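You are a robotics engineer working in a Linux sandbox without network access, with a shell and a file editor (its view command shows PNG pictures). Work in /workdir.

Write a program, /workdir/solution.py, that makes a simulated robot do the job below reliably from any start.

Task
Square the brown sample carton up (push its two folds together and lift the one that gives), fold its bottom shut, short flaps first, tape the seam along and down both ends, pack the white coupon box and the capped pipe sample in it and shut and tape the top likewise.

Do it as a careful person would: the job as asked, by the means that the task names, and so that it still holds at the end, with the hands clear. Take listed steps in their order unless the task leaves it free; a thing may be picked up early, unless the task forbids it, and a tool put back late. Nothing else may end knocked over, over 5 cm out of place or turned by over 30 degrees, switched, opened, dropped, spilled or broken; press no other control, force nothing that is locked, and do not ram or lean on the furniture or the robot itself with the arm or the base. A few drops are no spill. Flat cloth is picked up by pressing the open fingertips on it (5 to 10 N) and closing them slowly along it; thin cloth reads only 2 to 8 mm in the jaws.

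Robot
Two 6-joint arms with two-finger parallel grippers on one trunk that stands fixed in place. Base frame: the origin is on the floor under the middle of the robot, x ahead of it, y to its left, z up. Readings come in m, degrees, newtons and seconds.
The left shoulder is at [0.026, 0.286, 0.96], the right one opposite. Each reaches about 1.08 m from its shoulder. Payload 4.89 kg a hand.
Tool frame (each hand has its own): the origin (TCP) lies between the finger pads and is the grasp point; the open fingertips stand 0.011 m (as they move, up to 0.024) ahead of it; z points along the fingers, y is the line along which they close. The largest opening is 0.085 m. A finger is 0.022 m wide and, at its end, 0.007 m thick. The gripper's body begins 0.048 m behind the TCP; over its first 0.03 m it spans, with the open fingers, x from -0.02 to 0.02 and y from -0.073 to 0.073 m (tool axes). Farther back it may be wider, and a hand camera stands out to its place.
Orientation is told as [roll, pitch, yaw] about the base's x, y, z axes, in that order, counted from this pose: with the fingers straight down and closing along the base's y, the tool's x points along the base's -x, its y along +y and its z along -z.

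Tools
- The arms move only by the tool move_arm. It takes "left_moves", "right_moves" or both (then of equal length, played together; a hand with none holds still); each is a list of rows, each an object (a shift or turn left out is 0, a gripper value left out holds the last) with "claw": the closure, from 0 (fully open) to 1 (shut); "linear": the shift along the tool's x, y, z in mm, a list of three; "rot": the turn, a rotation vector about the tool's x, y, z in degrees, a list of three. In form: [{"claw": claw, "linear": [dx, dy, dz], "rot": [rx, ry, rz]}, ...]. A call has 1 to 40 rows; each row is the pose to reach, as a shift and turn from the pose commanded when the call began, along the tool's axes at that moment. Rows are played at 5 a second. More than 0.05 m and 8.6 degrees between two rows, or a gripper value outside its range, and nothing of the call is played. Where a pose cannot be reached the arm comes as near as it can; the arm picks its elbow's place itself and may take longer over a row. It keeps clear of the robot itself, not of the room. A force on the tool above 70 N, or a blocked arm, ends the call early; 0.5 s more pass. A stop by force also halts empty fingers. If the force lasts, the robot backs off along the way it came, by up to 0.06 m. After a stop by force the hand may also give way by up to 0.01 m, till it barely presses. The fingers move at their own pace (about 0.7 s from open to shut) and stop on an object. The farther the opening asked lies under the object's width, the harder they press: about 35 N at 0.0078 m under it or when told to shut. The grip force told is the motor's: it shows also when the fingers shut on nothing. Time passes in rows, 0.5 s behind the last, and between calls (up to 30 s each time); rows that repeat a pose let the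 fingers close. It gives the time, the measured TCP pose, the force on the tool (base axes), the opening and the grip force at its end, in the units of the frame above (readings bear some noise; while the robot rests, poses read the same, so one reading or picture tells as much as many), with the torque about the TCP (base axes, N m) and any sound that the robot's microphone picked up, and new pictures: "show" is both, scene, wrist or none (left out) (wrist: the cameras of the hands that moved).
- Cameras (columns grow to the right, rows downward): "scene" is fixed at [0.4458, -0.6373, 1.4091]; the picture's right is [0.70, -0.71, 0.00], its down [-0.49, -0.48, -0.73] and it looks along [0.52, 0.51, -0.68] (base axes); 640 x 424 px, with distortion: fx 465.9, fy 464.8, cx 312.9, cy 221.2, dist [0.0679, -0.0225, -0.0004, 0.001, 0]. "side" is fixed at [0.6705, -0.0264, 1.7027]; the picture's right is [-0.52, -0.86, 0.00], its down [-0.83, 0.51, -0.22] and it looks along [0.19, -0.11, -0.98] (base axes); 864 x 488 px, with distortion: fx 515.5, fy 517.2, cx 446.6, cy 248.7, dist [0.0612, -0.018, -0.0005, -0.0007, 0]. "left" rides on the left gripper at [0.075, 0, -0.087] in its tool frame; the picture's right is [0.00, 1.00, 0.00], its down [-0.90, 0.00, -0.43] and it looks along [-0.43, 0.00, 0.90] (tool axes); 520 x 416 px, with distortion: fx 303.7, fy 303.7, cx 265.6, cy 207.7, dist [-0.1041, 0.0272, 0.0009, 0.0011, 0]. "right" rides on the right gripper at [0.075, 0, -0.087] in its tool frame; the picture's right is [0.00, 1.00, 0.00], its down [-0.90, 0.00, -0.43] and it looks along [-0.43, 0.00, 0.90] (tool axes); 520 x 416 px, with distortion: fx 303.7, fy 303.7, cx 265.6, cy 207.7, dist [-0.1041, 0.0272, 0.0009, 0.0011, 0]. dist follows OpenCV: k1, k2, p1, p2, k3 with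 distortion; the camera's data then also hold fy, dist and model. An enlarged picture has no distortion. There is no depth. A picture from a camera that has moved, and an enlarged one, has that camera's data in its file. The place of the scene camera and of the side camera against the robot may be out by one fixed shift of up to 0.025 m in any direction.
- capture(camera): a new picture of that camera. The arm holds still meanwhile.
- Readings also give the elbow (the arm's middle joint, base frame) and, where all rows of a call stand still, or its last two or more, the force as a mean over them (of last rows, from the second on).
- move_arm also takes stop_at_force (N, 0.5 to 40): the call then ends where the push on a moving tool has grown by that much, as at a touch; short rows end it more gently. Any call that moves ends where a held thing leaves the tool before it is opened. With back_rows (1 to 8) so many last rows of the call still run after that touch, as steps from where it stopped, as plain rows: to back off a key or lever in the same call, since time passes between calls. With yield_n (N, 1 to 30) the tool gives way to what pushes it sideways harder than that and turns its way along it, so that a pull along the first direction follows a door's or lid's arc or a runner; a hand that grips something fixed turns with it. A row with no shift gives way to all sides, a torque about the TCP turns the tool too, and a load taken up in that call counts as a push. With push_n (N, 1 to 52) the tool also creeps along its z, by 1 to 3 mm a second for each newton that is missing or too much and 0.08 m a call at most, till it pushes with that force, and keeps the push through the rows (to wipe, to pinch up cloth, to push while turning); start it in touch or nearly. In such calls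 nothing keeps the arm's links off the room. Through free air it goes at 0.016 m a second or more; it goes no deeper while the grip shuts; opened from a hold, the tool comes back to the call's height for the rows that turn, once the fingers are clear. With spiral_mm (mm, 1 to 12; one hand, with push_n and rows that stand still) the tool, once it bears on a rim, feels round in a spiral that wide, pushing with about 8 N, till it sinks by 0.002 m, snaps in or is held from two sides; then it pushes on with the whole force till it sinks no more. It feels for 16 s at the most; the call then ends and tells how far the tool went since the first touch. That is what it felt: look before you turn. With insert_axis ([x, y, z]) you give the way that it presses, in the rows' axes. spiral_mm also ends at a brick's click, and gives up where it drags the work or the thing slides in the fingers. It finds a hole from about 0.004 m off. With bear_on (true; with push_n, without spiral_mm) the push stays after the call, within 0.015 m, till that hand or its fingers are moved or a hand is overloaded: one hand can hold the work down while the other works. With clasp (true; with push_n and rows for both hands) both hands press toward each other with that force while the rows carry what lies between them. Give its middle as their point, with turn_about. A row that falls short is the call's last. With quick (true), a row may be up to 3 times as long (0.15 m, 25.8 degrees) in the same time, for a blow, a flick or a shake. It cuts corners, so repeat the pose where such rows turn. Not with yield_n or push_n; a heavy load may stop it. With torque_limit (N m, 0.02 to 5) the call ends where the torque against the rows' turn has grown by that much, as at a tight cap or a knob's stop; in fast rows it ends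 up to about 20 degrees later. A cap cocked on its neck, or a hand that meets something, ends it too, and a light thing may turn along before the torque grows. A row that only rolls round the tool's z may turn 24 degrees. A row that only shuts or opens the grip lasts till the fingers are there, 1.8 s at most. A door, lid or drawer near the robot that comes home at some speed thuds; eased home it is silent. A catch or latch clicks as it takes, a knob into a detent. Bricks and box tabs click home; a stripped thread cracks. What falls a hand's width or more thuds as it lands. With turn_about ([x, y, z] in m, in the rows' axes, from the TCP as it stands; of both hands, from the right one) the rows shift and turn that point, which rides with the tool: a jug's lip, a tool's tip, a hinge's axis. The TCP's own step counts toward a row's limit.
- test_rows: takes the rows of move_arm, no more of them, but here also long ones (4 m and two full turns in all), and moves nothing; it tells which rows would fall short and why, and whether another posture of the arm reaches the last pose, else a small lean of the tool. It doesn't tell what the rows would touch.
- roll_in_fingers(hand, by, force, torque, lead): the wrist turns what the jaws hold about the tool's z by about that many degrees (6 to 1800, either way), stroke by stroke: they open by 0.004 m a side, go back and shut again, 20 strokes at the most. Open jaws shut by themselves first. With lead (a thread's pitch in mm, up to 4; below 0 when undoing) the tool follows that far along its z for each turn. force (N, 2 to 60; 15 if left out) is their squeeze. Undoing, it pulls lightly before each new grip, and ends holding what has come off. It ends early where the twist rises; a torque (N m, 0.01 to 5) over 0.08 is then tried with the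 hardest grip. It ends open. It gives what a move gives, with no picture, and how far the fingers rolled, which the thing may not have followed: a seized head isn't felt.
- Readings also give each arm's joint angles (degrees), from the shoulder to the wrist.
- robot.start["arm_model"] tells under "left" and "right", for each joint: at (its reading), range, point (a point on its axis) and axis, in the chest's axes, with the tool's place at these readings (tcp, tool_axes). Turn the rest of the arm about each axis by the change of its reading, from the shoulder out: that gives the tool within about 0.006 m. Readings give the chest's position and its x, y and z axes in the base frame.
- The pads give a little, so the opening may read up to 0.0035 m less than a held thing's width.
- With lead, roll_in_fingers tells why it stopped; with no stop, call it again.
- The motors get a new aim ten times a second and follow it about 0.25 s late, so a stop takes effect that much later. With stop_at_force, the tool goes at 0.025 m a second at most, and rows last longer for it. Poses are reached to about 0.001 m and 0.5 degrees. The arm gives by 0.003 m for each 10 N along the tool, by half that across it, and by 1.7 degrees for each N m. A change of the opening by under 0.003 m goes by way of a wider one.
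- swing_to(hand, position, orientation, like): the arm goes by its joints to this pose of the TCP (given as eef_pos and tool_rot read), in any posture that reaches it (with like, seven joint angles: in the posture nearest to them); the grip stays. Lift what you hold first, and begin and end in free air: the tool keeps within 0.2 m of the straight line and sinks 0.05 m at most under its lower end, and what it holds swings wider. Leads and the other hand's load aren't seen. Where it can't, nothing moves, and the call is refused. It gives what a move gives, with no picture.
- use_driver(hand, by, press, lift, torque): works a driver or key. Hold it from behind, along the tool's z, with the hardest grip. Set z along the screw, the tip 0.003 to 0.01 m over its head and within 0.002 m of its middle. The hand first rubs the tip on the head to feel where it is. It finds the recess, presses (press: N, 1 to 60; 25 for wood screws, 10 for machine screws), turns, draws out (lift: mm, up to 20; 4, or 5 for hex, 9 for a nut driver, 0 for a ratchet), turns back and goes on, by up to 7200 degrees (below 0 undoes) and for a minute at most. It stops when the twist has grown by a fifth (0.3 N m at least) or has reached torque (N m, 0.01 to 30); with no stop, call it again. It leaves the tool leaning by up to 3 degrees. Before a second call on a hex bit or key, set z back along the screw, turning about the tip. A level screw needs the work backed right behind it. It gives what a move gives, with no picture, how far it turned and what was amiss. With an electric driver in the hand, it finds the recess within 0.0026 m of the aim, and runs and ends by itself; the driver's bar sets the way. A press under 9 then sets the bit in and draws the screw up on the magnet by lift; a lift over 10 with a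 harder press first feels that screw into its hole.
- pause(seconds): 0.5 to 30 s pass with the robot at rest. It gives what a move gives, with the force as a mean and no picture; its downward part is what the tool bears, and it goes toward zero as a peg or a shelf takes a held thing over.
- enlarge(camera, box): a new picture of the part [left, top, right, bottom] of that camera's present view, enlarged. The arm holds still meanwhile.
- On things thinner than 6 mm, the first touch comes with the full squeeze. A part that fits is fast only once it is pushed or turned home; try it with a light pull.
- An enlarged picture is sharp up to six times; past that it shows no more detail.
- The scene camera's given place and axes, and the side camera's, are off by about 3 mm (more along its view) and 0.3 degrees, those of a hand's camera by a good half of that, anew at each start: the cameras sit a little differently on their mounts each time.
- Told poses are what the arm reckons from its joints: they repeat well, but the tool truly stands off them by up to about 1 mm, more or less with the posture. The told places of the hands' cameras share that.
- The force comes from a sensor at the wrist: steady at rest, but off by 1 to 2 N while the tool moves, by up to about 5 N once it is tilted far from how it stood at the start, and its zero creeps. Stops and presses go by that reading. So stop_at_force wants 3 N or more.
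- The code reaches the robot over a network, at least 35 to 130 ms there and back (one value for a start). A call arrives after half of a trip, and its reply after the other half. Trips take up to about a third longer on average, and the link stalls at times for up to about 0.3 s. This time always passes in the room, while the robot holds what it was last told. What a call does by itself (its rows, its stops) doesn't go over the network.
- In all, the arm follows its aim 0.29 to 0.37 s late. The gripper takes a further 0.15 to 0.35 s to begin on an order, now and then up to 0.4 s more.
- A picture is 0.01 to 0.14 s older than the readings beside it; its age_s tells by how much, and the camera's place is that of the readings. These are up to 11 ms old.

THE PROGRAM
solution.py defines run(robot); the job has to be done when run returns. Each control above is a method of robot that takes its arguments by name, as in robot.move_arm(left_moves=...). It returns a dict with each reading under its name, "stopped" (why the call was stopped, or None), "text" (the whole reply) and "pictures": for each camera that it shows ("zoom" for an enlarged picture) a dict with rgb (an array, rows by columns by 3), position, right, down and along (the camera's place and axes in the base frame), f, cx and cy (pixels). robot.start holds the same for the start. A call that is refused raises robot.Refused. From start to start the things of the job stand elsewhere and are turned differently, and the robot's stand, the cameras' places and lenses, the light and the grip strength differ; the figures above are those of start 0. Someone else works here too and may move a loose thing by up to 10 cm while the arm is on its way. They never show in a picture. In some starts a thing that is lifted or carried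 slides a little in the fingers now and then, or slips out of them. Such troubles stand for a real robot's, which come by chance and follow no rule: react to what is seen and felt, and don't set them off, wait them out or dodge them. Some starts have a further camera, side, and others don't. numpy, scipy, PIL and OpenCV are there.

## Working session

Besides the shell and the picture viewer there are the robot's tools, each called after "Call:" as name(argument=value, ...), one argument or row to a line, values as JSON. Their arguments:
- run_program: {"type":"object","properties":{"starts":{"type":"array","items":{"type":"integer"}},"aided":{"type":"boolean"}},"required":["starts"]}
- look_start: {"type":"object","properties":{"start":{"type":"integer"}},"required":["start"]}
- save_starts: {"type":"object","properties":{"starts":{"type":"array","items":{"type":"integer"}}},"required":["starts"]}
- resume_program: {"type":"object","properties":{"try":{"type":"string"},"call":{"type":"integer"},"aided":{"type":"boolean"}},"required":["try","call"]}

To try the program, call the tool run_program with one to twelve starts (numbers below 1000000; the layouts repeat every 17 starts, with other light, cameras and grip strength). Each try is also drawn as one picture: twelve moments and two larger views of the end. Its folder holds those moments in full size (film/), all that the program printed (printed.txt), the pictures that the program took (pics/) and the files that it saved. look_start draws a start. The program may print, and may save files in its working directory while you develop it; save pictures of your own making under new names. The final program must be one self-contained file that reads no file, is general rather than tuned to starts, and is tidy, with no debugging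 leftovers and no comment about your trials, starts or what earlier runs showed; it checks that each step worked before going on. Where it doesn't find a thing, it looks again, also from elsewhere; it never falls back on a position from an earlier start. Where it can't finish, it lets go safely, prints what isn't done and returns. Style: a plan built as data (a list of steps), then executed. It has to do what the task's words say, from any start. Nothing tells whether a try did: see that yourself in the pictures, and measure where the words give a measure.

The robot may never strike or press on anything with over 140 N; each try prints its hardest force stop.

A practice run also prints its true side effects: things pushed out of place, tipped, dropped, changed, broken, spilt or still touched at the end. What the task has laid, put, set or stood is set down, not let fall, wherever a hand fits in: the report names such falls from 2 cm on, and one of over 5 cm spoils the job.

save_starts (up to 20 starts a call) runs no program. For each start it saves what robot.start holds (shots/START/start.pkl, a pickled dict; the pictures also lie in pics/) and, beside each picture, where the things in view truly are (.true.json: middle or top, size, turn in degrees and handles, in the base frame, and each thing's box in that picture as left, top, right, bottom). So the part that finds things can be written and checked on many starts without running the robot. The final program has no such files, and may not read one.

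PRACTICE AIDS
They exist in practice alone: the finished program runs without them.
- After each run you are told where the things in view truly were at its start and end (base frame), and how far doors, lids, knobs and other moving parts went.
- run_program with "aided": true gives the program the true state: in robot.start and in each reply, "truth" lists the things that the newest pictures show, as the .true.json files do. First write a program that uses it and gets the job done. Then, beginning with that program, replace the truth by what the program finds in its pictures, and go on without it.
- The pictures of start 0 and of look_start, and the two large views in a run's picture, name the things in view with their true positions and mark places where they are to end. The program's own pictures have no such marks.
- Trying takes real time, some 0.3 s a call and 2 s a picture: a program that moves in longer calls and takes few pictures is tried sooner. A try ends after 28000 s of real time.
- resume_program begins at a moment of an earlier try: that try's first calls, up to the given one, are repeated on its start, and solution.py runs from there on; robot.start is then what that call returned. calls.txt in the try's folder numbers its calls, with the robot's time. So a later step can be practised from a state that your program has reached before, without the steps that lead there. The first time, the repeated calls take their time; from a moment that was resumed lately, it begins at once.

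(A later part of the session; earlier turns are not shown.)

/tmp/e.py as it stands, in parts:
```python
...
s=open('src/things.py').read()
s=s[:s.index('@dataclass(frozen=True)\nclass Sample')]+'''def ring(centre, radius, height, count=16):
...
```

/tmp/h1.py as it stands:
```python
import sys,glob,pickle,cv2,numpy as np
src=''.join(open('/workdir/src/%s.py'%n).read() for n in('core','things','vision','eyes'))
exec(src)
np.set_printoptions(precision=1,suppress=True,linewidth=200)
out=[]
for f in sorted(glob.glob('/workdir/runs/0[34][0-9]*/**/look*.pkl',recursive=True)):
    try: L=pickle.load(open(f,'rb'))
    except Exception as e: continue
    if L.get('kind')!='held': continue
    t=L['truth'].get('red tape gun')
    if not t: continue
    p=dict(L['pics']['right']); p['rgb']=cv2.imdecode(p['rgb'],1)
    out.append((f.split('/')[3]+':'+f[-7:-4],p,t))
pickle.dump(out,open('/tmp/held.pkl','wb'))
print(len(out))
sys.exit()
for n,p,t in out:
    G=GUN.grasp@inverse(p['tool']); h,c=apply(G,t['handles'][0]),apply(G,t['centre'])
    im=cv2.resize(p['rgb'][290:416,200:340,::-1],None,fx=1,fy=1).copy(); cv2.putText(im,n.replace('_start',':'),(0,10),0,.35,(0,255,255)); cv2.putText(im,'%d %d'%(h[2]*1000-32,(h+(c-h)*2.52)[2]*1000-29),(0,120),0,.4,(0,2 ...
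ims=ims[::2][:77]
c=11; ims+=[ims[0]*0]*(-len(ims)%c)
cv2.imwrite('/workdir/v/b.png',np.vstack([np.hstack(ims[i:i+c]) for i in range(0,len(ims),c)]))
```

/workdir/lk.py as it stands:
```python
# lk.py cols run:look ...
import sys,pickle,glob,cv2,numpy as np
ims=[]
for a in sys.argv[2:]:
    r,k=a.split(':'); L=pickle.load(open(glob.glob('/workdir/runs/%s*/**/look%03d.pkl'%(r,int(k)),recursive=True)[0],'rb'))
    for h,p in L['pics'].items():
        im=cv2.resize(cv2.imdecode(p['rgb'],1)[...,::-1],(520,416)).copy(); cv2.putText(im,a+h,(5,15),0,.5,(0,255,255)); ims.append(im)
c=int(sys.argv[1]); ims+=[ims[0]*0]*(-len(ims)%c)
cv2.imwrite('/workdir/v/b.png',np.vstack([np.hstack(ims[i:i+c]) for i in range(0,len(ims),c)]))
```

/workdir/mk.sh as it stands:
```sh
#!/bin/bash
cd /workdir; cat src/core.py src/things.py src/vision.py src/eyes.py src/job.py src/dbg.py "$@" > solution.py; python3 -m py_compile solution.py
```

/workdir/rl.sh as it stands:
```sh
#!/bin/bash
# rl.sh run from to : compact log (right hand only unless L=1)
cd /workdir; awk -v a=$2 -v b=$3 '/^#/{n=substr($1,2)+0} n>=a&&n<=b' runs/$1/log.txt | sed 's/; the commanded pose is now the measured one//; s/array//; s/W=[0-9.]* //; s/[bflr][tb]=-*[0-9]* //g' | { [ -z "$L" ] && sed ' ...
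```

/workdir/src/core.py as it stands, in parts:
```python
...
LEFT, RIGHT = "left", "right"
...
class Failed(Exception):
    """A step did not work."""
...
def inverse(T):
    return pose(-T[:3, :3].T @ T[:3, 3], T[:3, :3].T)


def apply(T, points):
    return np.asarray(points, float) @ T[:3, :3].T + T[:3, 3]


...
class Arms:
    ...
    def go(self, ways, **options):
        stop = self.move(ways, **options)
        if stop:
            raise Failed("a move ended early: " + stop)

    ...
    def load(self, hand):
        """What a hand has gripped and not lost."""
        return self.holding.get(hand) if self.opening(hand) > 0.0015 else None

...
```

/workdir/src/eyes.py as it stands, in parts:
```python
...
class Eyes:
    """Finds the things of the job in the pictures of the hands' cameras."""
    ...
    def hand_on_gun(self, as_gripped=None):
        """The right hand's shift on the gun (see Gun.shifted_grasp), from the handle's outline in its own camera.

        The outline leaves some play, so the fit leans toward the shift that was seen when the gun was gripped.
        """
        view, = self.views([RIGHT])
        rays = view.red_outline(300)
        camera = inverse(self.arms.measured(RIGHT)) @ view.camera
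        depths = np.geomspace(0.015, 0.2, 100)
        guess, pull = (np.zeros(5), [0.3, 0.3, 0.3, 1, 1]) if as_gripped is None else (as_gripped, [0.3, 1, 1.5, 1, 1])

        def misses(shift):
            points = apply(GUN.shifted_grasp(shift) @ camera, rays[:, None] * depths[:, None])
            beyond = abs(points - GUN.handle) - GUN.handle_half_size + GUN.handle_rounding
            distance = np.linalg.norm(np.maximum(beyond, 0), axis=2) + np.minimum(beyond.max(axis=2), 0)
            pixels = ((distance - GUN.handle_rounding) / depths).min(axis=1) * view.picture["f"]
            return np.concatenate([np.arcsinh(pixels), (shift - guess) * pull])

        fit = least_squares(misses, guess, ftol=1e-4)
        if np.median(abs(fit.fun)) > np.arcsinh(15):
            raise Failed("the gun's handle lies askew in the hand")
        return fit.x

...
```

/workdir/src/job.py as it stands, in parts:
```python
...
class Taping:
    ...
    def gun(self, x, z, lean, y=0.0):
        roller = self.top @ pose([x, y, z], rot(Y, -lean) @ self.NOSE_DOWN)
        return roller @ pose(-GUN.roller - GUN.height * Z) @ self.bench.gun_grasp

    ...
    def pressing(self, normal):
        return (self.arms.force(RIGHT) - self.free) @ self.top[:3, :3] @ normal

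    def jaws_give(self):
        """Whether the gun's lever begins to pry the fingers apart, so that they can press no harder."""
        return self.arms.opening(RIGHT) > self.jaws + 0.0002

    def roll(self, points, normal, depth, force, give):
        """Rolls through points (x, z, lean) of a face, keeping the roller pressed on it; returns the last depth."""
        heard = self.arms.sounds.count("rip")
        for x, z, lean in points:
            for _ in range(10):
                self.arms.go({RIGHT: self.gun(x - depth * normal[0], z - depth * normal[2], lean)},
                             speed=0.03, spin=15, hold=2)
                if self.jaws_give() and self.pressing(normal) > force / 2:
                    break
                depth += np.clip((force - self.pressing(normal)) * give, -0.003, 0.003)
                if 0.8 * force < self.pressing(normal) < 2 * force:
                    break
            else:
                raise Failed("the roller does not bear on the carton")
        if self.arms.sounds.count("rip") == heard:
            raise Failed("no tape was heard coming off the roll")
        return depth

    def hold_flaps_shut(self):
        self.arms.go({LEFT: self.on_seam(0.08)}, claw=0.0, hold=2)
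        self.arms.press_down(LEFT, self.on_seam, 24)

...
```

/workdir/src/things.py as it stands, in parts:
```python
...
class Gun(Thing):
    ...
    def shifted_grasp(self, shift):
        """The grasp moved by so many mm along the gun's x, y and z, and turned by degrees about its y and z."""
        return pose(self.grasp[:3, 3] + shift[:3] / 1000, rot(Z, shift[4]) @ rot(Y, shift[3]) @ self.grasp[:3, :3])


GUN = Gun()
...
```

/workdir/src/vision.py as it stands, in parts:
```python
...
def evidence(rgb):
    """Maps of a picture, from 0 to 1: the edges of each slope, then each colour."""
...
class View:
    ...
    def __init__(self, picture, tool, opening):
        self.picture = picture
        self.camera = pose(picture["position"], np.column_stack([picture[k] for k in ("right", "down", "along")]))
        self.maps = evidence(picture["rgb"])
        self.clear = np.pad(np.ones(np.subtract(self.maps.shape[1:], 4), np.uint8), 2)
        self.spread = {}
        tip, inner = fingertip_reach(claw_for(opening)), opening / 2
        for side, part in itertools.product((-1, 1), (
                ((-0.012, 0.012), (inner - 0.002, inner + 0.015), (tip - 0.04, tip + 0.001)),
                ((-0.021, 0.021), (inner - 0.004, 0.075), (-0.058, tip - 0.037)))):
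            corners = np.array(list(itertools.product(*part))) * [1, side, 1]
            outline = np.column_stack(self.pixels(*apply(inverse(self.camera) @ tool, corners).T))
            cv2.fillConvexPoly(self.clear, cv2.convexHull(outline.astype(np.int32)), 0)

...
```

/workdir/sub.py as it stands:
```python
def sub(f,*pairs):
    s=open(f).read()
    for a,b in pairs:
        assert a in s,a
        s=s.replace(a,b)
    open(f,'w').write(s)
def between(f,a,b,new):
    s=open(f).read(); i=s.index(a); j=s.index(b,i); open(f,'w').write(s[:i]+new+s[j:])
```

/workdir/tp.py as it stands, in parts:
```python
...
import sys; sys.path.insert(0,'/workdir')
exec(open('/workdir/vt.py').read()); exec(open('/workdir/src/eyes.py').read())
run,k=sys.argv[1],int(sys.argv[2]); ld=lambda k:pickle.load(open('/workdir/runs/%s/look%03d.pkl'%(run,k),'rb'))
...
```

```bash
cd /workdir; cat > /tmp/w1.py <<'E'
import re,glob,sys
for d in sorted(glob.glob('runs/04[02]_*')):
    lines=open(d+'/log.txt').read().split('\n'); seq=[]; step=None; g=None
    for l in lines:
        if l.startswith('=='): step=int(l.split()[1])
        if step not in(8,18) or not l.startswith('#'): continue
        m=re.search(r'R\[(-?\d+),(-?\d+),(-?\d+)\] F\[(\S+),(\S+),(\S+)\] o([\d.]+)( g\d+)?',l)
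        if not m: continue
        x,y,z,fx,fy,fz,o=map(float,m.groups()[:7])
        if m[8] and 20<o<24: g=m[8]
        if 20<o<26 and abs(fx)>2.2 and fz<-1.5 and 'snap' not in l: seq.append('%.1f%s%s'%(fx,'*' if 'rip' in l else '', '(%.1f)'%o if o>22.3 else ''))
        elif 'snap' in l: seq.append('SNAP\n   ')
    print(d[5:],g,'\n   ',' '.join(seq))
E
python3 /tmp/w1.py | cut -c1-260
```

```text
040_start11  g23 
    2.3* 3.2(22.4) 2.6(22.4) 2.7*(22.4) 3.4*(22.4) -2.7 -2.9 -3.3* -2.8 -2.8 -3.1 -2.3 -6.1(22.4) -2.8 -2.6 -2.8 -2.7 -4.9 -6.4 -7.7*(22.4) -6.9*(22.4) -6.4(22.4) -6.3*(22.4) -5.6(22.4) -4.2(22.4) SNAP
    -2.4(22.4) -2.5(22.4) 2.4 2.9*(22.4) 3.1*(22.4) 2.6(22.4) 3.0*(22.4) 3.6*(22.4) -2.5 -2.3* -3.0 -2.8 -2.6(22.4) -6.0 -2.5 -2.7 -2.5 -2.6 -5.0 -6.3 -6.9*(22.4) -7.1*(22.4) -6.4(22.4) -6.4*(22.4) -5.7(22.4) -5.9(22.4) SNAP
    -2.4(22.4)
040_start18  g20 
    3.6 4.3 5.6*(22.4) 5.0*(22.4) 5.0(22.4) 5.2*(22.4) 3.4(22.4) -3.9*(22.4) -2.8*(22.4) -4.1(22.7) -3.8*(22.7) -3.6(22.7) -2.5(22.7) SNAP
    3.7 4.7 5.2*(22.4) 5.3*(22.4) 4.7(22.4) 4.8*(22.4) -3.8*(22.4) -3.9*(22.4) -3.2(22.4) -3.0(22.4) SNAP
   
040_start19  g31 
    2.5 4.2 5.0 5.7* 6.3 6.4(22.4) 6.7*(22.4) 6.5*(22.4) 7.4(22.4) SNAP
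    2.3 2.3 2.3 4.9 5.5 6.4* 6.6 7.0(22.4) 6.8*(22.4) 7.9*(22.4) 6.9(22.4) SNAP
    2.4 4.0 4.5 5.4* 6.8(22.4) 7.2*(22.4) 6.8(22.4) 6.6*(22.4) 2.3 -3.3*(22.4) -3.5*(22.4) -3.9(22.4) -2.7*(22.4) -2.4(22.4) -2.3(22.4) SNAP
    2.4 2.8 2.7 2.4 2.6 3.9 2.3 2.9 2.7 3.7 2.7 3.2 3.3 2.7 3.4 5.6 5.0 7.8*(22.4) 7.0*(22.4) 6.5*(22.4) 8.7(22.4) 8.5(22.4) 3.0 2.8 3.3 3.1 2.4 3.3 -2.4*(22.4) -2.3(22.4) SNAP
    2.4(22.4) 2.9 2.5 2.7 3.7
040_start20  g34 
    -2.3 2.9* 2.8 3.1 3.7* 3.3 3.6* -4.4 -2.4 -3.5 -6.1 -6.1* -7.0 -7.4* -7.5 -7.8* -6.7 -6.8 SNAP
    -2.3 -2.3 -2.3 -2.5 3.1* 2.7* 3.4 4.1 4.1* -5.1 -3.4 -4.9 -6.5 -7.0* -7.7* -7.3 -8.4* -6.3 -6.4 SNAP
   
040_start21  g42 
    2.4 4.2* 3.8 4.1 4.9 5.3* 5.4* 5.2 -3.0 -4.6* -5.4 -6.1 -6.0*(22.4) -5.8(22.4) -5.8*(22.4) -5.1(22.4) -4.8(22.4) SNAP
    2.9 4.0* 4.1 5.1 5.0*(22.4) 5.0*(22.4) 4.3(22.4) -3.5 -4.6* -5.2 -6.0 -6.4* -6.9 -6.1*(22.4) -5.5(22.4) -5.4(22.4) SNAP
   
040_start22  g35 
    3.1 4.5 5.0* 6.5(22.4) 5.7*(22.4) 6.3(22.4) 5.9*(22.4) -2.5 -3.5* -5.7(22.4) -4.9*(22.4) -4.1(22.4) -5.6*(22.4) -4.3(22.4) -3.5(22.4) SNAP
    2.8 4.0 4.4* 5.0*(22.4) 5.1*(22.4) 5.1(22.4) -5.2(22.4) SNAP
   
040_start23  g21 
    3.2 4.0* 5.1(22.4) 4.0*(22.4) 4.5(22.4) 3.8*(22.4) -2.8 -4.7(22.4) -3.6*(22.4) -2.8(22.4) -4.5*(22.4) -4.2*(22.4) -3.6(22.7) -2.8(22.7) SNAP
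    3.7 5.0*(22.4) 4.2*(22.4) 3.6(22.4) 4.1*(22.4) SNAP
    3.2 3.5 4.4*(22.4) 4.0*(22.4) 4.1(22.4) 4.0*(22.4) -3.7 -3.9*(22.4) -4.0*(22.4) -4.3(22.4) -4.8*(22.4) -3.4(22.4) -3.8(22.4) SNAP
   
040_start24  g35 
    4.0 4.8 5.5* 6.8(22.4) 5.9*(22.4) 5.9*(22.4) 5.7(22.4) -3.3 -2.4* -4.5 -4.6 -5.8*(22.4) -6.2(22.4) -5.6*(22.4) -4.8(22.4) -4.3(22.4) SNAP
    3.1 4.6* 5.2 6.1(22.4) 5.7*(22.4) 5.4*(22.4) 6.0(22.4) -2.4 -3.4 -5.0* -5.5 -4.1* -6.1(22.4) -6.0(22.4) -6.5*(22.4) -5.0(22.4) -4.1(22.4) SNAP
   
042_start12  g28 
    2.8 3.8* 4.6 5.2(22.4) 4.8*(22.4) 5.1(22.4) 4.7*(22.4) -3.4* -5.4(22.4) -4.4*(22.4) -4.1(22.4) -5.1*(22.4) -4.0(22.4) -3.1(22.4) SNAP
    2.9 3.7 4.3* 5.4(22.4) 4.7*(22.4) 4.6(22.4) 4.5*(22.4) -4.3* -4.5 -5.5(22.4) -5.1*(22.4) -3.9(22.4) -5.1*(22.4) -3.5(22.4) -2.9(22.4) SNAP
   
042_start25  g22 
    2.6 2.4 2.3 4.5 5.4 6.1 6.9*(22.4) 6.3*(22.4) 6.5(22.4) 6.0*(22.4) 2.3 2.8 2.6 -2.9*(22.4) -2.6*(22.4) -2.4(22.4) -2.3*(22.4) SNAP
    2.3 2.6 2.5 2.7 3.1 5.1 5.6 7.2* 6.6*(22.4) 7.2*(22.4) 6.9(22.4) 2.4 2.6 SNAP
    2.3 2.8 3.0 2.5 2.6 2.6 2.6 5.1 6.2 7.4* 7.7(22.4) 6.8*(22.4) 6.7*(22.4) 6.8(22.4) 2.4 2.8 2.5 2.6 -3.5* -3.7(22.4) -3.1(22.4) -3.2*(22.4) -3.2*(22.4) SNAP
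    2.4(22.4) 2.4
042_start26  g24 
    3.6 4.5 4.6* 5.5(22.4) 5.6*(22.4) 4.8(22.4) 5.3*(22.4) -2.4 -4.6*(22.4) -3.8(22.4) -3.7(22.4) -3.7(22.4) -2.5(22.4) -2.5(22.4) -2.8(22.4) SNAP
    3.6 4.1 5.2* 5.7(22.4) 5.0*(22.4) 5.6(22.4) 5.4*(22.4) -3.1 -5.4*(22.4) -4.1*(22.4) -4.3(22.4) -4.1*(22.4) -3.2(22.4) -2.9(22.4) SNAP
    2.6 3.3 4.3*(22.4) 4.6*(22.4) 4.5(22.4) 4.5*(22.4) -2.4 -4.2*(22.4) -3.6*(22.4) -4.2(22.4) -3.2(22.4) -5.1*(22.4) -4.1(22.4) SNAP
   
042_start27  g44 
    2.5 4.5 5.5* 6.1 6.6 7.7* 7.1 7.1* 3.5 6.8 6.4 6.5 2.5 -3.5 -3.5* -4.0 -3.6* -3.1 -3.5 SNAP
    3.9 5.5 6.1* 7.5 6.7* 7.2 7.5* 2.3 2.5* 2.3 -3.3 -3.1 -4.4 -4.4* -3.2 -3.2 SNAP
    2.6 2.6
042_start28  g30 
    4.9 5.3 6.0* 7.5 7.5*(22.5) 6.8*(22.5) 6.5(22.5) -3.4(22.5) SNAP
    3.8 5.3 5.8* 7.2(22.5) 6.7*(22.5) 6.1*(22.5) 5.3(22.5) -3.1* -4.4(22.5) -4.0(22.5) -2.6(22.5) SNAP
   
042_start29  g19 
    2.6 3.6 4.6*(22.4) 4.3*(22.4) 4.2(22.4) 4.3*(22.4) -3.7 -5.7*(22.4) -5.1*(22.4) -3.8(22.4) -2.9(22.4) SNAP
    2.9* 3.3 4.4(22.4) 3.8*(22.4) 3.9(22.4) 4.0*(22.4) -2.9 -5.0*(22.4) -4.1(22.4) -3.3*(22.4) -2.3(22.4) SNAP
   
042_start30  g30 
    3.3 4.5 5.0 5.9* 7.0(22.5) 6.4*(22.5) 6.4(22.5) 6.2*(22.5) 2.3(22.5) 2.3(22.5) -2.4 -3.8*(22.5) -3.5*(22.5) -3.5(22.5) -3.2*(22.5) -2.9(22.5) SNAP
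    4.7 5.2* 6.4 6.0*(22.5) 6.1(22.5) 6.0*(22.5) 4.7*(22.5) 2.3* 2.4* 2.3 2.3* 2.3 -3.2* -4.0 -3.5*(22.5) -3.9(22.5) -3.4*(22.5) -2.5(22.5) SNAP
   
042_start31  g28 
    4.9 4.5 4.1 4.3 4.6 4.9 8.3 8.3 10.0* 10.3* 10.2 10.0* 5.0 5.4 7.4 7.3 7.5 4.5 2.9* 2.7* 2.8 3.4* 4.1 4.0 SNAP
    7.3 5.0 5.5 5.5 4.2 5.3 3.8 4.8 5.1 4.9 4.5 4.5 4.6 4.4 7.0 8.5* 8.7 9.3* 9.2 9.4* 5.1 4.4 7.6 7.7 7.1 6.6 7.4 5.1 3.0* 2.9 3.0* 3.1 3.0* 3.7 SNAP
    8.8 5.6 5.5 6.2 4.0 5.4
042_start32  g27 
    -2.7 3.1*(22.4) 3.4*(22.4) 3.2(22.4) 2.8*(22.4) -2.8 -3.0 -3.3 -3.2 -3.9 -5.7 -6.4 -7.5*(22.4) -7.1*(22.4) -6.6(22.4) -6.2*(22.4) -8.5(22.4) -7.6(22.8) -5.9(22.8) SNAP
    -2.3(22.4) -2.4(22.4) 3.5* 3.0*(22.4) 3.3*(22.4) 2.4(22.4) -4.4 -3.8 -4.3 -6.8* -7.7(22.4) -6.0*(22.4) -6.6(22.4) -6.3(22.4) -5.6(22.4) SNAP
   
042_start33  g35 
    3.1* 3.7 4.7 3.9* 4.1 3.8* -2.7 -3.3 -4.6* -5.4 -6.5 -6.0* -5.4 -5.8* -5.1 -5.3 SNAP
    3.0* 3.8 4.1 3.8* 3.8 4.1* -3.8 -5.3* -6.0 -6.2* -6.9 -6.4* -6.0 -4.8 SNAP
   
042_start34  g19 
    2.4 3.3 4.5*(22.5) 4.1*(22.5) 3.5(22.5) 4.4(22.5) 3.5*(22.8) 4.8(22.8) -3.5(22.5) -3.3(22.5) -3.8(22.8) -3.3(22.8) -4.7*(23.1) -3.6*(23.1) -2.3(23.1) SNAP
    2.7 4.6 4.8*(22.5) 4.6*(22.5) 5.1*(22.5) 5.0(22.5) -3.0 -4.1*(22.5) -3.6*(22.5) -4.1(22.5) -3.6*(22.5) -2.6(22.8) SNAP
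   
042_start35  g32 
    2.8 3.3* 4.0 4.0*(22.4) 3.7(22.4) 3.5*(22.4) -2.3 -2.4 -5.3 -5.3 -7.1* -7.9(22.4) -6.8*(22.4) -6.9(22.4) -6.9*(22.4) -6.1(22.4) -5.6(22.4) SNAP
    -2.4 2.7 2.8* 4.2(22.4) 3.7*(22.4) 3.0(22.4) 3.7*(22.4) -4.3 -6.0* -6.3 -7.0*(22.4) -6.4(22.4) -6.9*(22.4) -5.5(22.4) -5.1(22.4) SNAP
   
```

```bash
cd /workdir; python3 /tmp/h1.py; cat > /tmp/h7.py <<'E'
import pickle,numpy as np,sys
from multiprocessing import Pool
base=''.join(open('/workdir/src/%s.py'%n).read() for n in('core','things','vision','eyes'))
D=[d for d in pickle.load(open('/tmp/held.pkl','rb')) if d[0][:3] in('039','040','042')]
np.set_printoptions(precision=1,suppress=True,linewidth=200)
def test(pull):
    g={}; exec(base.replace('[0.3, 1, 1.5, 1, 1]',pull).replace('self.maps = evidence(picture["rgb"])','self.maps=np.zeros((1,416,520))'),g)
    class A:
        def capture(s,camera): return dict(pictures={camera:p})
        def measured(s,h): return p['tool']
        def opening(s,h): return p['opening']
    def err(gr):
        G=gr@g['inverse'](p['tool']); h,c=g['apply'](G,t['handles'][0]),g['apply'](G,t['centre']); return np.array([h[0]*1000,(h+(c-h)*2.52)[2]*1000-29])
    e=g['Eyes'](A(),A()); E=[]; N=[]
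    for n,p,t in D:
        if p['tool'][2,3]<.79: cal=e.hand_on_gun(); continue
        try: d=e.hand_on_gun(cal)-cal
        except Exception: continue
        E.append(err(g['GUN'].shifted_grasp(d*[1,0,1,1,0]))); N.append((n,d,err(g['GUN'].grasp)))
    E=np.array(E); o=np.argsort(-abs(E[:,1]))[:6]
    return '%s n=%d rms %s max %s n>8: %d\n'%(pull,len(E),np.sqrt((E**2).mean(0)),abs(E).max(0),(abs(E[:,1])>8).sum())+'\n'.join('   %s %s raw %s e %s'%(*N[i],E[i]) for i in o)
with Pool(4) as P:
    for r in P.map(test,sys.argv[1:]): print(r)
E
nproc; time python3 /tmp/h7.py '[0.3, 1, 1.5, 1, 1]' '[0.3, 1, 3, 1, 1]' '[0.3, 1, 5, 1, 1]' '[0.3, 1, 3, 2, 1]'
```

```text
485
2
[0.3, 1, 1.5, 1, 1] n=190 rms [4.6 4.6] max [53.5 27.4] n>8: 15
   042_start30:022 [ 0.  -3.5  1.4  7.9  0.6] raw [54.   5.5] e [ 53.5 -27.4]
   042_start25:067 [-2.1 -0.5  3.5 -5.9  0.7] raw [-1.4 -9.1] e [-3.8 14. ]
   042_start25:058 [-1.3  0.4  4.5 -7.6 -0.2] raw [ -1.1 -15.7] e [-2.8 14. ]
   042_start25:057 [-1.1  1.3  2.7 -5.8  1.5] raw [ -1.1 -10.2] e [-2.3 11.9]
   042_start25:056 [-0.9  1.7  3.2 -6.   1.5] raw [ -1.  -11.7] e [-2.1 11.5]
   042_start28:025 [ 0.2 -0.7 -4.2  0.1 -0.5] raw [-3.3 -6.7] e [ -3.1 -11.4]
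[0.3, 1, 3, 1, 1] n=190 rms [4.6 5.3] max [53.5 28.2] n>8: 11
   042_start30:022 [ 0.  -3.3  0.3  7.8  0.4] raw [54.   5.5] e [ 53.5 -28.2]
   039_start12:005 [-1.  -0.6  3.2  8.6 -0.2] raw [3.  3.1] e [  0.4 -23.2]
   042_start34:029 [-2.9 -1.   3.   7.6 -0.5] raw [1.8 0.3] e [ -2.2 -22.5]
   042_start30:033 [ 0.  -1.1  3.2  7.6 -0.7] raw [2.5 0.7] e [  1.2 -22. ]
   042_start34:030 [-3.1 -1.1  2.6  7.5 -0.5] raw [1.7 2. ] e [ -2.6 -21.2]
   042_start34:032 [-5.2 -0.7  2.5  7.  -0.2] raw [4.4 0.5] e [ -1.7 -21. ]
[0.3, 1, 5, 1, 1] n=190 rms [4.6 6.4] max [53.5 30.1] n>8: 11
   039_start12:005 [-1.5 -1.2  1.1 10.  -0.7] raw [3.  3.1] e [ -0.2 -30.1]
   042_start30:033 [0.  2.6 1.  9.  1.7] raw [2.5 0.7] e [  1. -29.]
   042_start30:022 [ 0.  -3.3  0.1  7.9  0.3] raw [54.   5.5] e [ 53.5 -28.8]
   042_start34:029 [-3.1 -1.6  1.   8.8 -0.9] raw [1.8 0.3] e [ -2.6 -28.7]
   042_start34:030 [-3.3 -1.6  0.9  8.6 -0.8] raw [1.7 2. ] e [ -2.8 -26.4]
   042_start34:032 [-5.3 -1.2  0.9  8.1 -0.5] raw [4.4 0.5] e [ -2.  -26.4]
[0.3, 1, 3, 2, 1] n=190 rms [4.6 3.8] max [53.8 17.1] n>8: 7
   042_start34:029 [-2.8 -0.5  4.6  6.4 -0.2] raw [1.8 0.3] e [ -2.  -17.1]
   042_start30:033 [-1.2  1.3  4.7  6.5  0.9] raw [2.5 0.7] e [  0.2 -16.8]
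   039_start12:005 [-0.7  0.1  5.1  7.3  0.2] raw [3.  3.1] e [  0.9 -16.6]
   042_start34:030 [-3.  -0.6  4.1  6.5 -0.2] raw [1.7 2. ] e [ -2.4 -15.9]
   042_start34:032 [-5.  -0.3  4.1  5.9  0.1] raw [4.4 0.5] e [ -1.5 -15.6]
   042_start34:031 [-4.2  1.4  4.2  5.9  0.3] raw [3.3 2.3] e [ -1.8 -13.6]
real	1m19.672s
user	2m32.884s
sys	0m2.012s
```

```bash
cd /workdir; time python3 /tmp/h7.py '[0.3, 1, 2, 2, 1]' '[0.3, 1, 2.5, 2.5, 1]' '[0.3, 1, 3, 3, 1]' '[0.3, 1, 2, 1.5, 1]'; cat > /tmp/h8.py <<'E'
import pickle,numpy as np
exec(''.join(open('/workdir/src/%s.py'%n).read() for n in('core','things','vision','eyes')).replace('self.maps = evidence(picture["rgb"])','self.maps=np.zeros((1,416,520))'))
np.set_printoptions(precision=1,suppress=True,linewidth=200)
class A:
    def capture(s,camera): return dict(pictures={camera:p})
    def measured(s,h): return p['tool']
    def opening(s,h): return p['opening']
def err(g):
    G=g@inverse(p['tool']); h,c=apply(G,t['handles'][0]),apply(G,t['centre']); return np.array([h[0]*1000,(h+(c-h)*2.52)[2]*1000-29])
e=Eyes(A(),A()); C=[]
for n,p,t in pickle.load(open('/tmp/held.pkl','rb')):
    if n[:3] in('039','040','042') and p['tool'][2,3]<.79:
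        c=e.hand_on_gun(); C.append(c)
        if abs(err(GUN.grasp)).max()>4 or abs(c).max()>6: print(n,c,err(GUN.grasp))
print(np.percentile(C,[0,5,50,95,100],axis=0))
E
python3 /tmp/h8.py; ./rl.sh 042_start30 104 128; python3 lk.py 2 042_start30:19 042_start30:20 042_start30:21 042_start30:22
```

```text
[0.3, 1, 2, 2, 1] n=190 rms [4.6 2.9] max [53.9  8.2] n>8: 1
   042_start28:024 [ 0.4 -1.  -2.7 -0.6 -0.7] raw [-3.2 -7.4] e [-2.9 -8.2]
   042_start34:029 [-2.7  0.   7.4  4.5  0.2] raw [1.8 0.3] e [-1.7 -7.8]
   042_start26:024 [-2.  -0.2 -2.9 -2.4  1.2] raw [  0.9 -13. ] e [-1.2 -7.6]
   040_start19:024 [-1.5 -0.3 -2.6 -1.8 -0.4] raw [ -2.1 -10.7] e [-3.7 -7.3]
   042_start26:025 [-2.1  0.2 -3.2 -2.2  1.2] raw [  0.7 -11.5] e [-1.4 -7.3]
   042_start28:025 [ 0.4  0.1 -2.7 -0.7 -0. ] raw [-3.3 -6.7] e [-2.9 -7. ]
[0.3, 1, 2.5, 2.5, 1] n=190 rms [4.7 2.7] max [53.9  9.6] n>8: 2
   042_start34:029 [-2.7 -0.1  6.9  4.9  0.1] raw [1.8 0.3] e [-1.8 -9.6]
   039_start12:005 [-1.   0.7  7.6  5.6  0.6] raw [3.  3.1] e [ 0.9 -8.5]
   042_start30:033 [-1.1  0.4  7.8  4.5  0.3] raw [2.5 0.7] e [ 0.5 -7. ]
   042_start26:024 [-2.  -0.2 -2.7 -2.6  1.2] raw [  0.9 -13. ] e [-1.1 -6.9]
   042_start34:032 [-4.9  0.5  6.8  4.1  0.6] raw [4.4 0.5] e [-1.1 -6.8]
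   042_start28:024 [ 0.4 -0.8 -2.2 -0.9 -0.6] raw [-3.2 -7.4] e [-2.8 -6.6]
[0.3, 1, 3, 3, 1] n=190 rms [4.7 3. ] max [53.9 11.8] n>8: 5
   042_start34:029 [-2.8 -0.2  6.1  5.4  0.1] raw [1.8 0.3] e [ -1.8 -11.8]
   039_start12:005 [-1.   0.6  7.   6.   0.5] raw [3.  3.1] e [  0.8 -10.3]
   042_start34:030 [-3.  -0.2  5.9  5.2  0.1] raw [1.7 2. ] e [ -2.1 -10. ]
   042_start30:033 [-1.1  0.4  6.8  5.1  0.3] raw [2.5 0.7] e [ 0.5 -9.9]
   042_start34:032 [-5.   0.2  5.8  4.7  0.4] raw [4.4 0.5] e [-1.3 -9.9]
   042_start34:031 [-4.1  0.8  5.9  4.7 -0.1] raw [3.3 2.3] e [-1.6 -7.8]
[0.3, 1, 2, 1.5, 1] n=190 rms [4.6 3.3] max [53.8 11.8] n>8: 5
   042_start30:022 [ 0.  -4.2  1.   4.2 -1.6] raw [54.   5.5] e [ 53.8 -11.8]
   042_start34:029 [-2.7 -0.   7.   4.9  0.1] raw [1.8 0.3] e [-1.7 -9.3]
   042_start25:067 [-2.2 -0.8  1.8 -4.9  0.5] raw [-1.4 -9.1] e [-3.9  9.1]
   042_start25:058 [-1.4  0.4  2.6 -6.4 -0.1] raw [ -1.1 -15.7] e [-2.8  8.2]
   039_start12:005 [-0.9  0.7  7.8  5.5  0.6] raw [3.  3.1] e [ 1.  -8.1]
   042_start28:024 [ 0.4 -1.  -2.6 -0.6 -0.7] raw [-3.2 -7.4] e [-2.8 -7.9]
039_start12:019 [-3.7 -0.8 -0.3  1.7  0.4] [4.4 2.2]
040_start11:023 [-5.6 -0.4  0.9  0.6 -0.2] [5.9 1.2]
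040_start11:055 [-5.6  0.1  0.6  1.   0.5] [6.3 2.5]
040_start19:075 [ 4.6  0.8  0.3  1.1 -0.2] [-4.2  0.2]
040_start21:021 [ 0.7  0.3  1.7  1.1 -0.7] [-5.7 -0.3]
040_start21:027 [-0.  -0.   1.4  0.8 -0.6] [-4.6 -1. ]
040_start21:059 [-0.4 -0.   1.6  1.  -0.9] [-4.4 -0.5]
042_start25:063 [ 1.9 -0.1 -2.1  1.4 -1. ] [-4.4  1.7]
042_start28:060 [ 5.   0.1 -2.1  1.3 -0.4] [-7.1 -0.8]
042_start30:075 [-6.1  0.9  1.8  1.9 -0.6] [4.9 0.9]
042_start32:058 [-2.1 -1.2  2.4  1.3  0.4] [-4.1 -0.4]
[[-6.1 -2.1 -4.3  0.6 -2.2]
 [-5.6 -1.3 -2.1  0.8 -1. ]
 [-0.8  0.1  0.8  1.2 -0.3]
 [ 3.1  1.1  2.8  1.8  0.5]
 [ 5.   1.5  5.5  2.   1. ]]
#105  R[635,-249,1159] F[0.4,-0.5,-2.3] o85.2 C[732,27,866] y179 t90
#106  R[751,-425,1060] F[-0.1,0.0,-0.1] o85.2 C[732,27,866] y179 t90
  look19 tape gun (0, ([ 0.788 , -0.448 ,  2.6896])) [0.64] err (array([-1.9, -0.6,  0. ]), 3.0, 0) 3.6s
#109 R[832,-446,850] F[-0.4,0.8,-1.2] o56.4 C[732,27,866] y179 t90
  look20 tape gun (0, ([ 0.788 , -0.447 ,  2.0919])) [0.48] err (array([-1.7, -0.6,  0. ]), 3.0, 0) 3.0s
#111  R[832,-445,840] F[-0.6,1.0,-1.2] o56.4 C[732,27,866] y179 t90
#112  R[832,-445,770] F[0.1,0.8,-0.8] o56.4 C[732,27,866] y179 t90
#113 R[832,-445,770] F[-0.5,1.1,-0.3] o21.9 g30 C[732,27,866] y179 t90
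  look21 grasp cal e [1. 0.]
#115  R[765,-396,987] F[0.7,-2.2,0.0] o27.3 C[732,27,866] y179 t90
  look22 grasp [0. 1. 8.] e [ 53. -27.]
!! Trouble at 'tape the bottom': the tape gun has slipped in the fingers
#117 R[765,-395,1040] F[1.0,-1.5,-8.1] o21.9 C[732,27,866] y179 t90
#118 R[765,-395,1040] F[1.1,-1.5,-8.0] o21.9 C[732,27,866] y179 t90
#119 R[765,-395,1040] F[1.4,-1.5,-8.3] o21.9 C[732,27,866] y179 t90
#120  R[767,-399,996] F[4.4,-3.2,24.7] o22.5 C[732,27,866] y179 t90
#121  R[788,-413,930] F[1.1,-1.7,-2.1] o0.0 | stopped in row 8 (right hand): the held thing left the tool C[732,27,866] y179 t90
#122  R[787,-413,931] F[0.9,-1.4,-1.8] o56.4 C[732,27,866] y179 t90
#123  R[786,-414,1041] F[0.9,-1.3,-1.9] o56.4 C[732,27,866] y179 t90
#124  R[787,-414,1041] F[1.0,-1.3,-2.1] o56.4 C[732,27,866] y179 t90
#125 R[635,-251,1161] F[0.6,-0.7,-2.4] o85.2 C[732,27,866] y179 t90
#126 R[635,-251,1161] F[0.4,-0.7,-2.5] o85.2 C[732,27,866] y179 t90
#127 R[635,-251,1161] F[0.6,-0.8,-2.2] o85.2 C[732,27,866] y179 t90
  look23 carton [ 0.729 -0.052  0.   ] [0.17, 0.2] 90.0 (90.0, 50.0) (0.0, 0.0) err (([-3. , -2.2, -0.5]), 179.0, 90) 0.6s
!! Trouble at 'tape the bottom': the carton does not have the shape that it should
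real	1m13.565s
user	2m22.321s
sys	0m2.107s
```

View /workdir/v/b.png

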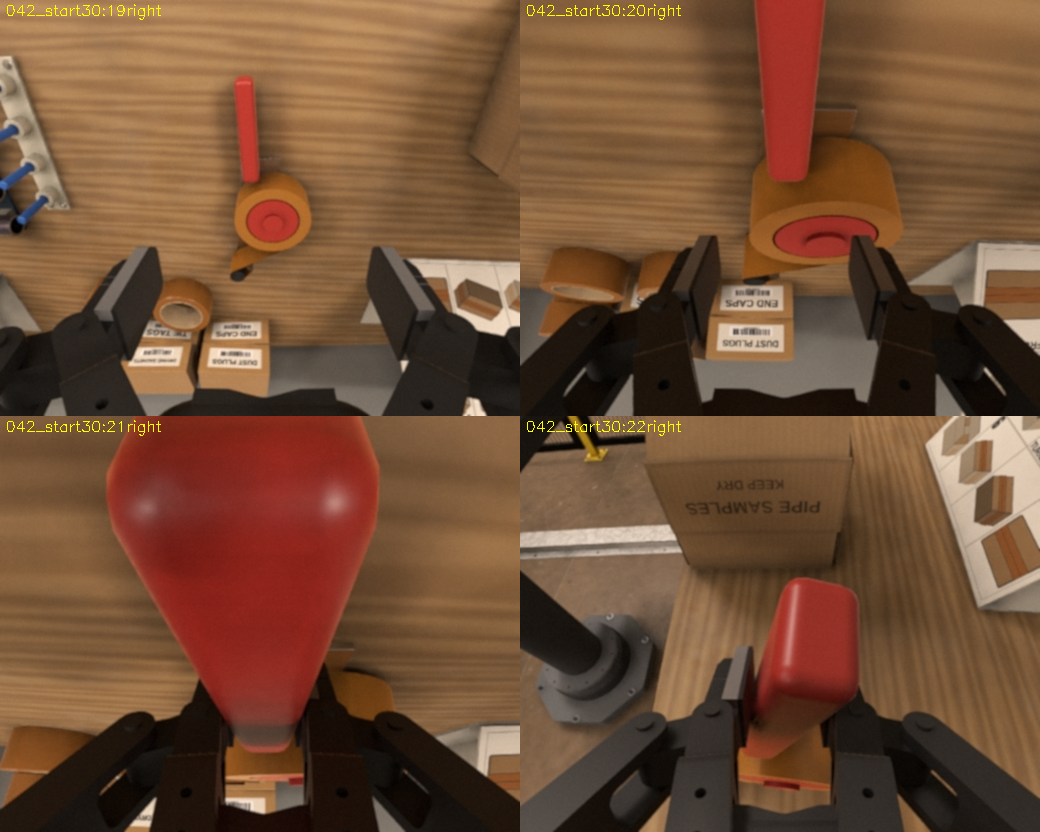

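```bash
cd /workdir; cat sub.py; cat > /tmp/e.py <<'E'
import sys; sys.path.insert(0,'/workdir')
from sub import *
sub('src/eyes.py',
 ('[0.3, 1, 1.5, 1, 1]','[0.3, 1, 2.2, 2.2, 1]'),
 ('''        fit = least_squares(misses, guess, ftol=1e-4)
''','''        fit = min((least_squares(misses, guess - [slid, 0, 0, 0, 0], ftol=1e-4) for slid in (0, 30)),
                  key=lambda option: option.cost)
'''))
E
python3 /tmp/e.py; sed -i "s/base.replace('\[0.3, 1, 1.5, 1, 1\]'/base.replace('[0.3, 1, 2.2, 2.2, 1]'/" /tmp/h7.py; time python3 /tmp/h7.py '[0.3, 1, 2.2, 2.2, 1]' '[0.2, 1, 2.2, 2.5, 1]'
```

```text
def sub(f,*pairs):
    s=open(f).read()
    for a,b in pairs:
        assert a in s,a
        s=s.replace(a,b)
    open(f,'w').write(s)
def between(f,a,b,new):
    s=open(f).read(); i=s.index(a); j=s.index(b,i); open(f,'w').write(s[:i]+new+s[j:])
[0.3, 1, 2.2, 2.2, 1] n=190 rms [2.6 2.8] max [11.2  9.5] n>8: 2
   042_start30:022 [-42.9  -2.3  -1.   -1.1   2.9] raw [54.   5.5] e [11.2  9.5]
   042_start34:029 [-2.7 -0.   7.1  4.7  0.2] raw [1.8 0.3] e [-1.7 -8.7]
   042_start28:024 [ 0.4 -1.  -2.4 -0.7 -0.8] raw [-3.2 -7.4] e [-2.8 -7.4]
   039_start12:005 [-1.   0.7  8.   5.4  0.6] raw [3.  3.1] e [ 0.9 -7.3]
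   042_start26:024 [-2.  -0.2 -2.8 -2.5  1.2] raw [  0.9 -13. ] e [-1.2 -7.3]
   042_start26:025 [-2.1  0.1 -3.  -2.3  1.1] raw [  0.7 -11.5] e [-1.4 -6.8]
[0.2, 1, 2.2, 2.5, 1] n=190 rms [2.6 2.8] max [8.5 7.8] n>8: 0
   042_start26:024 [-2.  -0.2 -3.  -2.4  1.2] raw [  0.9 -13. ] e [-1.2 -7.8]
   042_start28:024 [ 0.4 -0.9 -2.5 -0.7 -0.7] raw [-3.2 -7.4] e [-2.8 -7.7]
   042_start34:029 [-2.7  0.   7.4  4.5  0.2] raw [1.8 0.3] e [-1.7 -7.6]
   040_start19:024 [-1.5 -0.3 -2.6 -1.8 -0.4] raw [ -2.1 -10.7] e [-3.7 -7.6]
   042_start26:025 [-2.1  0.2 -3.2 -2.2  1.2] raw [  0.7 -11.5] e [-1.4 -7.4]
   040_start23:059 [-1.9  0.4 -2.6 -3.   0.1] raw [ -1.7 -14.5] e [-3.7 -7.2]
real	1m9.003s
user	2m13.050s
sys	0m1.047s
```

```bash
cd /workdir; cat > /tmp/e.py <<'E'
import sys; sys.path.insert(0,'/workdir')
from sub import *
sub('src/eyes.py',('[0.3, 1, 2.2, 2.2, 1]','[0.2, 1, 2.2, 2.5, 1]'))
between('src/job.py','    def roll(self, points','    def hold_flaps_shut','''    def bear_on(self, point, normal, depth, force, give):
        """Rolls to a point (x, z, lean) of a face and presses there with that force; returns the depth that it takes."""
        x, z, lean = point
        for _ in range(10):
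            self.arms.go({RIGHT: self.gun(x - depth * normal[0], z - depth * normal[2], lean)}, speed=0.03, spin=15, hold=2)
            if self.jaws_give() and self.pressing(normal) > force / 2:
                return depth
            depth += np.clip((force - self.pressing(normal)) * give, -0.003, 0.003)
            if 0.8 * force < self.pressing(normal) < 2 * force:
                return depth
        raise Failed("the roller does not bear on the carton")

    def roll(self, points, normal, depth, force, give):
        """Rolls over a face, and once more and harder if little tape is heard; returns the last depth."""
        heard = self.arms.sounds.count("rip")
        for harder in (1, 1.35):
            for point in points:
                depth = self.bear_on(point, normal, depth, force * harder, give)
            if self.arms.sounds.count("rip") > heard + 1:
                break
        if self.arms.sounds.count("rip") == heard:
            raise Failed("no tape was heard coming off the roll")
        return depth

''')
E
python3 /tmp/e.py; cat > /tmp/w2.py <<'E'
import re,glob
for d in sorted(glob.glob('runs/04[02]_*')):
    rows=[]; out=[]
    for l in open(d+'/log.txt'):
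        m=re.search(r'R\[(-?\d+),(-?\d+),(-?\d+)\]',l)
        if not l.startswith('#') or not m: continue
        rows.append((int(m[1]),int(m[3]),l))
        if 'snap' in l and rows[-1][0]<600:
            k=min(range(len(rows)-22,len(rows)),key=lambda i:rows[i][0])
            out.append(sum(r[2].count('rip')-r[2].count('grip') for r in rows[k:]))
    print(d[5:],out,end='; ')
E
python3 /tmp/w2.py; ./rl.sh 042_start28 243 256 | head -5;  L=1 ./rl.sh 042_start28 244 266 | cut -c1-150
```

```text
040_start11 [3, 3]; 040_start18 [3, 3]; 040_start19 [3, 3]; 040_start20 [3, 3]; 040_start21 [3, 3]; 040_start22 [3, 3]; 040_start23 [3, 3]; 040_start24 [3, 3]; 042_start12 [3, 3]; 042_start25 [3, 3]; 042_start26 [1, 3, 3]; 042_start27 [3, 3]; 042_start28 [3, 3]; 042_start29 [3, 3]; 042_start30 [3, 3]; 042_start31 [3, 3]; 042_start32 [3, 3]; 042_start33 [3, 3]; 042_start34 [2, 3]; 042_start35 [3, 3]; #243  L[554,198,1060] F[-0.8,-0.6,-0.7] o85.3 C[656,-51,792] y90 t90
  look40 coupon box (0, ([0.685, 0.197, 0.   ])) [0.62, 0.45] err (array([-2.,  1.,  0.]), 1.0, 0) 0.2s
#246 test_rows C[656,-51,792] y90 t90
#247  L[685,198,852] F[0.4,0.1,0.3] o77.9 C[656,-51,792] y90 t90
  look41 coupon box (0, ([0.685, 0.197, 0.   ])) [0.61, 0.42] err (array([-2.,  1.,  0.]), 1.0, 0) 0.2s
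#246 test_rows C[656,-51,792] y90 t90
#247  L[685,198,852] F[0.4,0.1,0.3] o77.9 C[656,-51,792] y90 t90
  look41 coupon box (0, ([0.685, 0.197, 0.   ])) [0.61, 0.42] err (array([-2.,  1.,  0.]), 1.0, 0) 0.2s
#249 test_rows C[656,-51,792] y90 t90
#250  L[686,198,842] F[0.4,0.4,0.4] o77.9 C[656,-51,792] y90 t90
#251  L[685,199,784] F[0.7,-1.1,1.7] o78.3 | stopped in row 2 (left hand): touch C[656,-51,792] y90 t90
!! Trouble at 'pack the coupon box': a move ended early: stopped in row 2 (left hand): the force on the tool changed by as much as was asked; the comm
#252  L[685,201,1039] F[0.4,0.0,-0.4] o77.9 R[635,-250,1160] F[0.5,-1.8,0.8] o85.3 C[656,-51,792] y90 t90
#253  L[685,201,1040] F[0.4,0.0,-0.2] o77.9 C[656,-51,792] y90 t90
#254  L[635,153,1160] F[-0.6,-0.8,-0.3] o85.3 C[656,-51,792] y90 t90
#255  R[635,-250,1160] F[0.8,-2.0,0.4] o85.3 C[656,-51,792] y90 t90
#256  R[635,-250,1160] F[0.5,-1.7,0.3] o85.3 C[656,-51,792] y90 t90
#257  L[635,153,1160] F[-0.9,-0.8,-0.2] o85.3 R[635,-250,1160] F[0.4,-1.6,0.4] o85.3 C[656,-51,792] y90 t90
#258  L[635,150,1160] F[-0.9,-0.3,0.2] o85.3 R[635,-250,1160] F[0.5,-1.8,0.4] o85.3 C[656,-51,792] y90 t90
  look42 carton [ 0.735 -0.049 -0.   ] [0.24] 90.0 (90.0, 90.0) (0.0, 0.0) err (([2.2, 2. , 0.3]), 90.0, 90) 0.2s
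#261  L[735,-48,969] F[0.2,-0.2,0.0] o85.3 C[656,-51,792] y90 t90
  look43 coupon box None [0.14, 0.12] err ([0.721, 0.238, 0.756], 1.0, 0) 0.5s
#263  L[735,-48,1039] F[-0.3,-0.2,-0.2] o85.3 R[635,-250,1160] F[1.0,-2.6,0.8] o85.3 C[656,-51,792] y90 t90
#264  L[635,150,1160] F[-1.0,-0.7,-0.4] o85.3 R[635,-250,1160] F[0.5,-1.9,0.4] o85.3 C[656,-51,792] y90 t90
!! Trouble at 'pack the coupon box': the coupon box does not show in the carton
#265  L[635,150,1160] F[-0.9,-0.9,-0.2] o85.3 C[656,-51,792] y90 t90
#266  L[556,197,1060] F[0.2,0.2,-0.1] o85.3 C[656,-51,792] y90 t90
  look45 coupon box (0, ([0.719, 0.238, 0.   ])) [0.62, 0.47] err (array([-2.,  0.,  0.]), 1.0, 0) 0.6s
```

```bash
cd /workdir; sed -i 's/count("rip") > heard + 1:/count("rip") >= heard + 3:/' src/job.py; cat res.sh; ./res.sh 042_start26 8; echo "LAST=8" >> solution.py; sed -i 's/for harder in (1, 1.35):/for harder in (0.5 if normal[0] else 1, 1.35):/' solution.py; python3 mock.py 2>&1 | tail -3; grep -n "^== 8" runs/042_start26/log.txt
```

```text
#!/bin/bash
# res.sh runprefix stepno  -> builds solution.py for resume, prints call number
cd /workdir; d=$(ls -d runs/${1}* | tail -1); f=$(find $d -name $(printf 'state%02d.pkl' $2))
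echo "RESUME='$(base64 -w0 $f)'" > exp/resume.py; ./mk.sh exp/debug.py exp/resume.py $3; echo $d; grep "== $2 " $(find $d -name log.txt)
runs/042_start26
== 8 tape the bottom @112
("Trouble at 'tape the bottom': the roller does not bear on the carton",)
('DONE',)
mock calls 36
111:== 8 tape the bottom @112
```

Call:
resume_program(
  try="042_start26",
  call=112,
  aided=true,
)

```text
start 26: the program ran to its end; ended at 468 s after 95 calls; force stops 0; side effects: none; picture: runs/043_start26/film.png
truly, at the start (base frame, m): brown sample carton middle [0.849, -0.163, 0.742], turned -103.0 degrees; white coupon box middle [0.785, 0.046, 0.756], turned -173.0 degrees; brown sample carton inside top [0.805, -0.153, 0.818], turned -103.0 degrees; capped pipe sample middle [0.803, 0.13, 0.762], turned -56.0 degrees; brown sample carton back bottom flap middle [0.729, -0.29, 0.751], turned to 0.0 degrees (shut 90.0, open 0.0); brown sample carton back wall middle [0.816, -0.309, 0.751], turned to 178.0 degrees (shut 90.0, open 0.0); brown sample carton front bottom flap middle [0.762, -0.144, 0.742], turned to 0.0 degrees (shut 90.0, open 0.0); brown sample carton left bottom flap middle [0.773, -0.11, 0.748], turned to 0.0 degrees (shut 90.0, open 0.0); brown sample carton back top flap middle [0.902, -0.329, 0.751], turned to 0.0 degrees (shut 90.0, open 0.0); brown sample carton left wall middle [0.856, -0.129, 0.748], turned to 2.0 degrees (shut 90.0, open 0.0); brown sample carton front top flap middle [0.935, -0.182, 0.742], turned to 0.0 degrees (shut 90.0, open 0.0); red tape gun middle [0.808, -0.608, 0.769], turned 22.0 degrees; brown sample carton left top flap middle [0.939, -0.147, 0.748], turned to 0.0 degrees (shut 90.0, open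 0.0)
truly, at the end (base frame, m): brown sample carton middle [0.729, 0.027, 0.866], turned 178.0 degrees; white coupon box middle [0.806, 0.195, 0.756], turned -179.0 degrees; brown sample carton inside top [0.727, -0.05, 0.911], turned 178.0 degrees; capped pipe sample middle [0.685, 0.196, 0.762], turned -45.0 degrees; brown sample carton front bottom flap middle [0.728, -0.011, 0.917], turned to 90.3 degrees (shut 90.0, open 0.0); brown sample carton back bottom flap middle [0.722, -0.088, 0.917], turned to 90.1 degrees (shut 90.0, open 0.0); brown sample carton right bottom flap middle [0.651, -0.049, 0.913], turned to 90.1 degrees (shut 90.0, open 0.0); brown sample carton back wall middle [0.721, -0.126, 0.866], turned to 91.6 degrees (shut 90.0, open 0.0); brown sample carton right wall middle [0.613, -0.047, 0.866], turned to 88.4 degrees (shut 90.0, open 0.0); brown sample carton left bottom flap middle [0.799, -0.051, 0.913], turned to 90.0 degrees (shut 90.0, open 0.0); brown sample carton left wall middle [0.837, -0.053, 0.866], turned to 88.4 degrees (shut 90.0, open 0.0); brown sample carton back top flap middle [0.721, -0.126, 0.778], turned to -0.1 degrees (shut 90.0, open 0.0); brown sample carton front top flap middle [0.729, 0.026, 0.778], turned to 1.9 degrees (shut 90.0, open 0.0); brown sample carton right top flap middle [0.613, -0.046, 0.782], turned to -0.0 degrees (shut 90.0, open 0.0)
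truly, parts that move: brown sample carton back bottom flap turns from 90 (shut) to 0 (open) degrees: 0 at the start, 0 to 90.3 on the way, 90.1 at the end; brown sample carton back wall turns from 90 (shut) to 0 (open) degrees: 178 at the start, 45 to 178 on the way, 91.6 at the end; brown sample carton front bottom flap turns from 90 (shut) to 0 (open) degrees: 0 at the start, -0.3 to 90.3 on the way, 90.3 at the end; brown sample carton left bottom flap turns from 90 (shut) to 0 (open) degrees: 0 at the start, -2.2 to 161.9 on the way, 90 at the end; brown sample carton back top flap turns from 90 (shut) to 0 (open) degrees: 0 at the start, -0.1 to 1 on the way, -0.1 at the end; brown sample carton left wall turns from 90 (shut) to 0 (open) degrees: 2 at the start, 2 to 135 on the way, 88.4 at the end; brown sample carton front top flap turns from 90 (shut) to 0 (open) degrees: 0 at the start, 0 to 2.2 on the way, 1.9 at the end; brown sample carton left top flap turns from 90 (shut) to 0 (open) degrees: 0 at the start, 0 to 0 on the way, 0 at the end
('DONE',)
```

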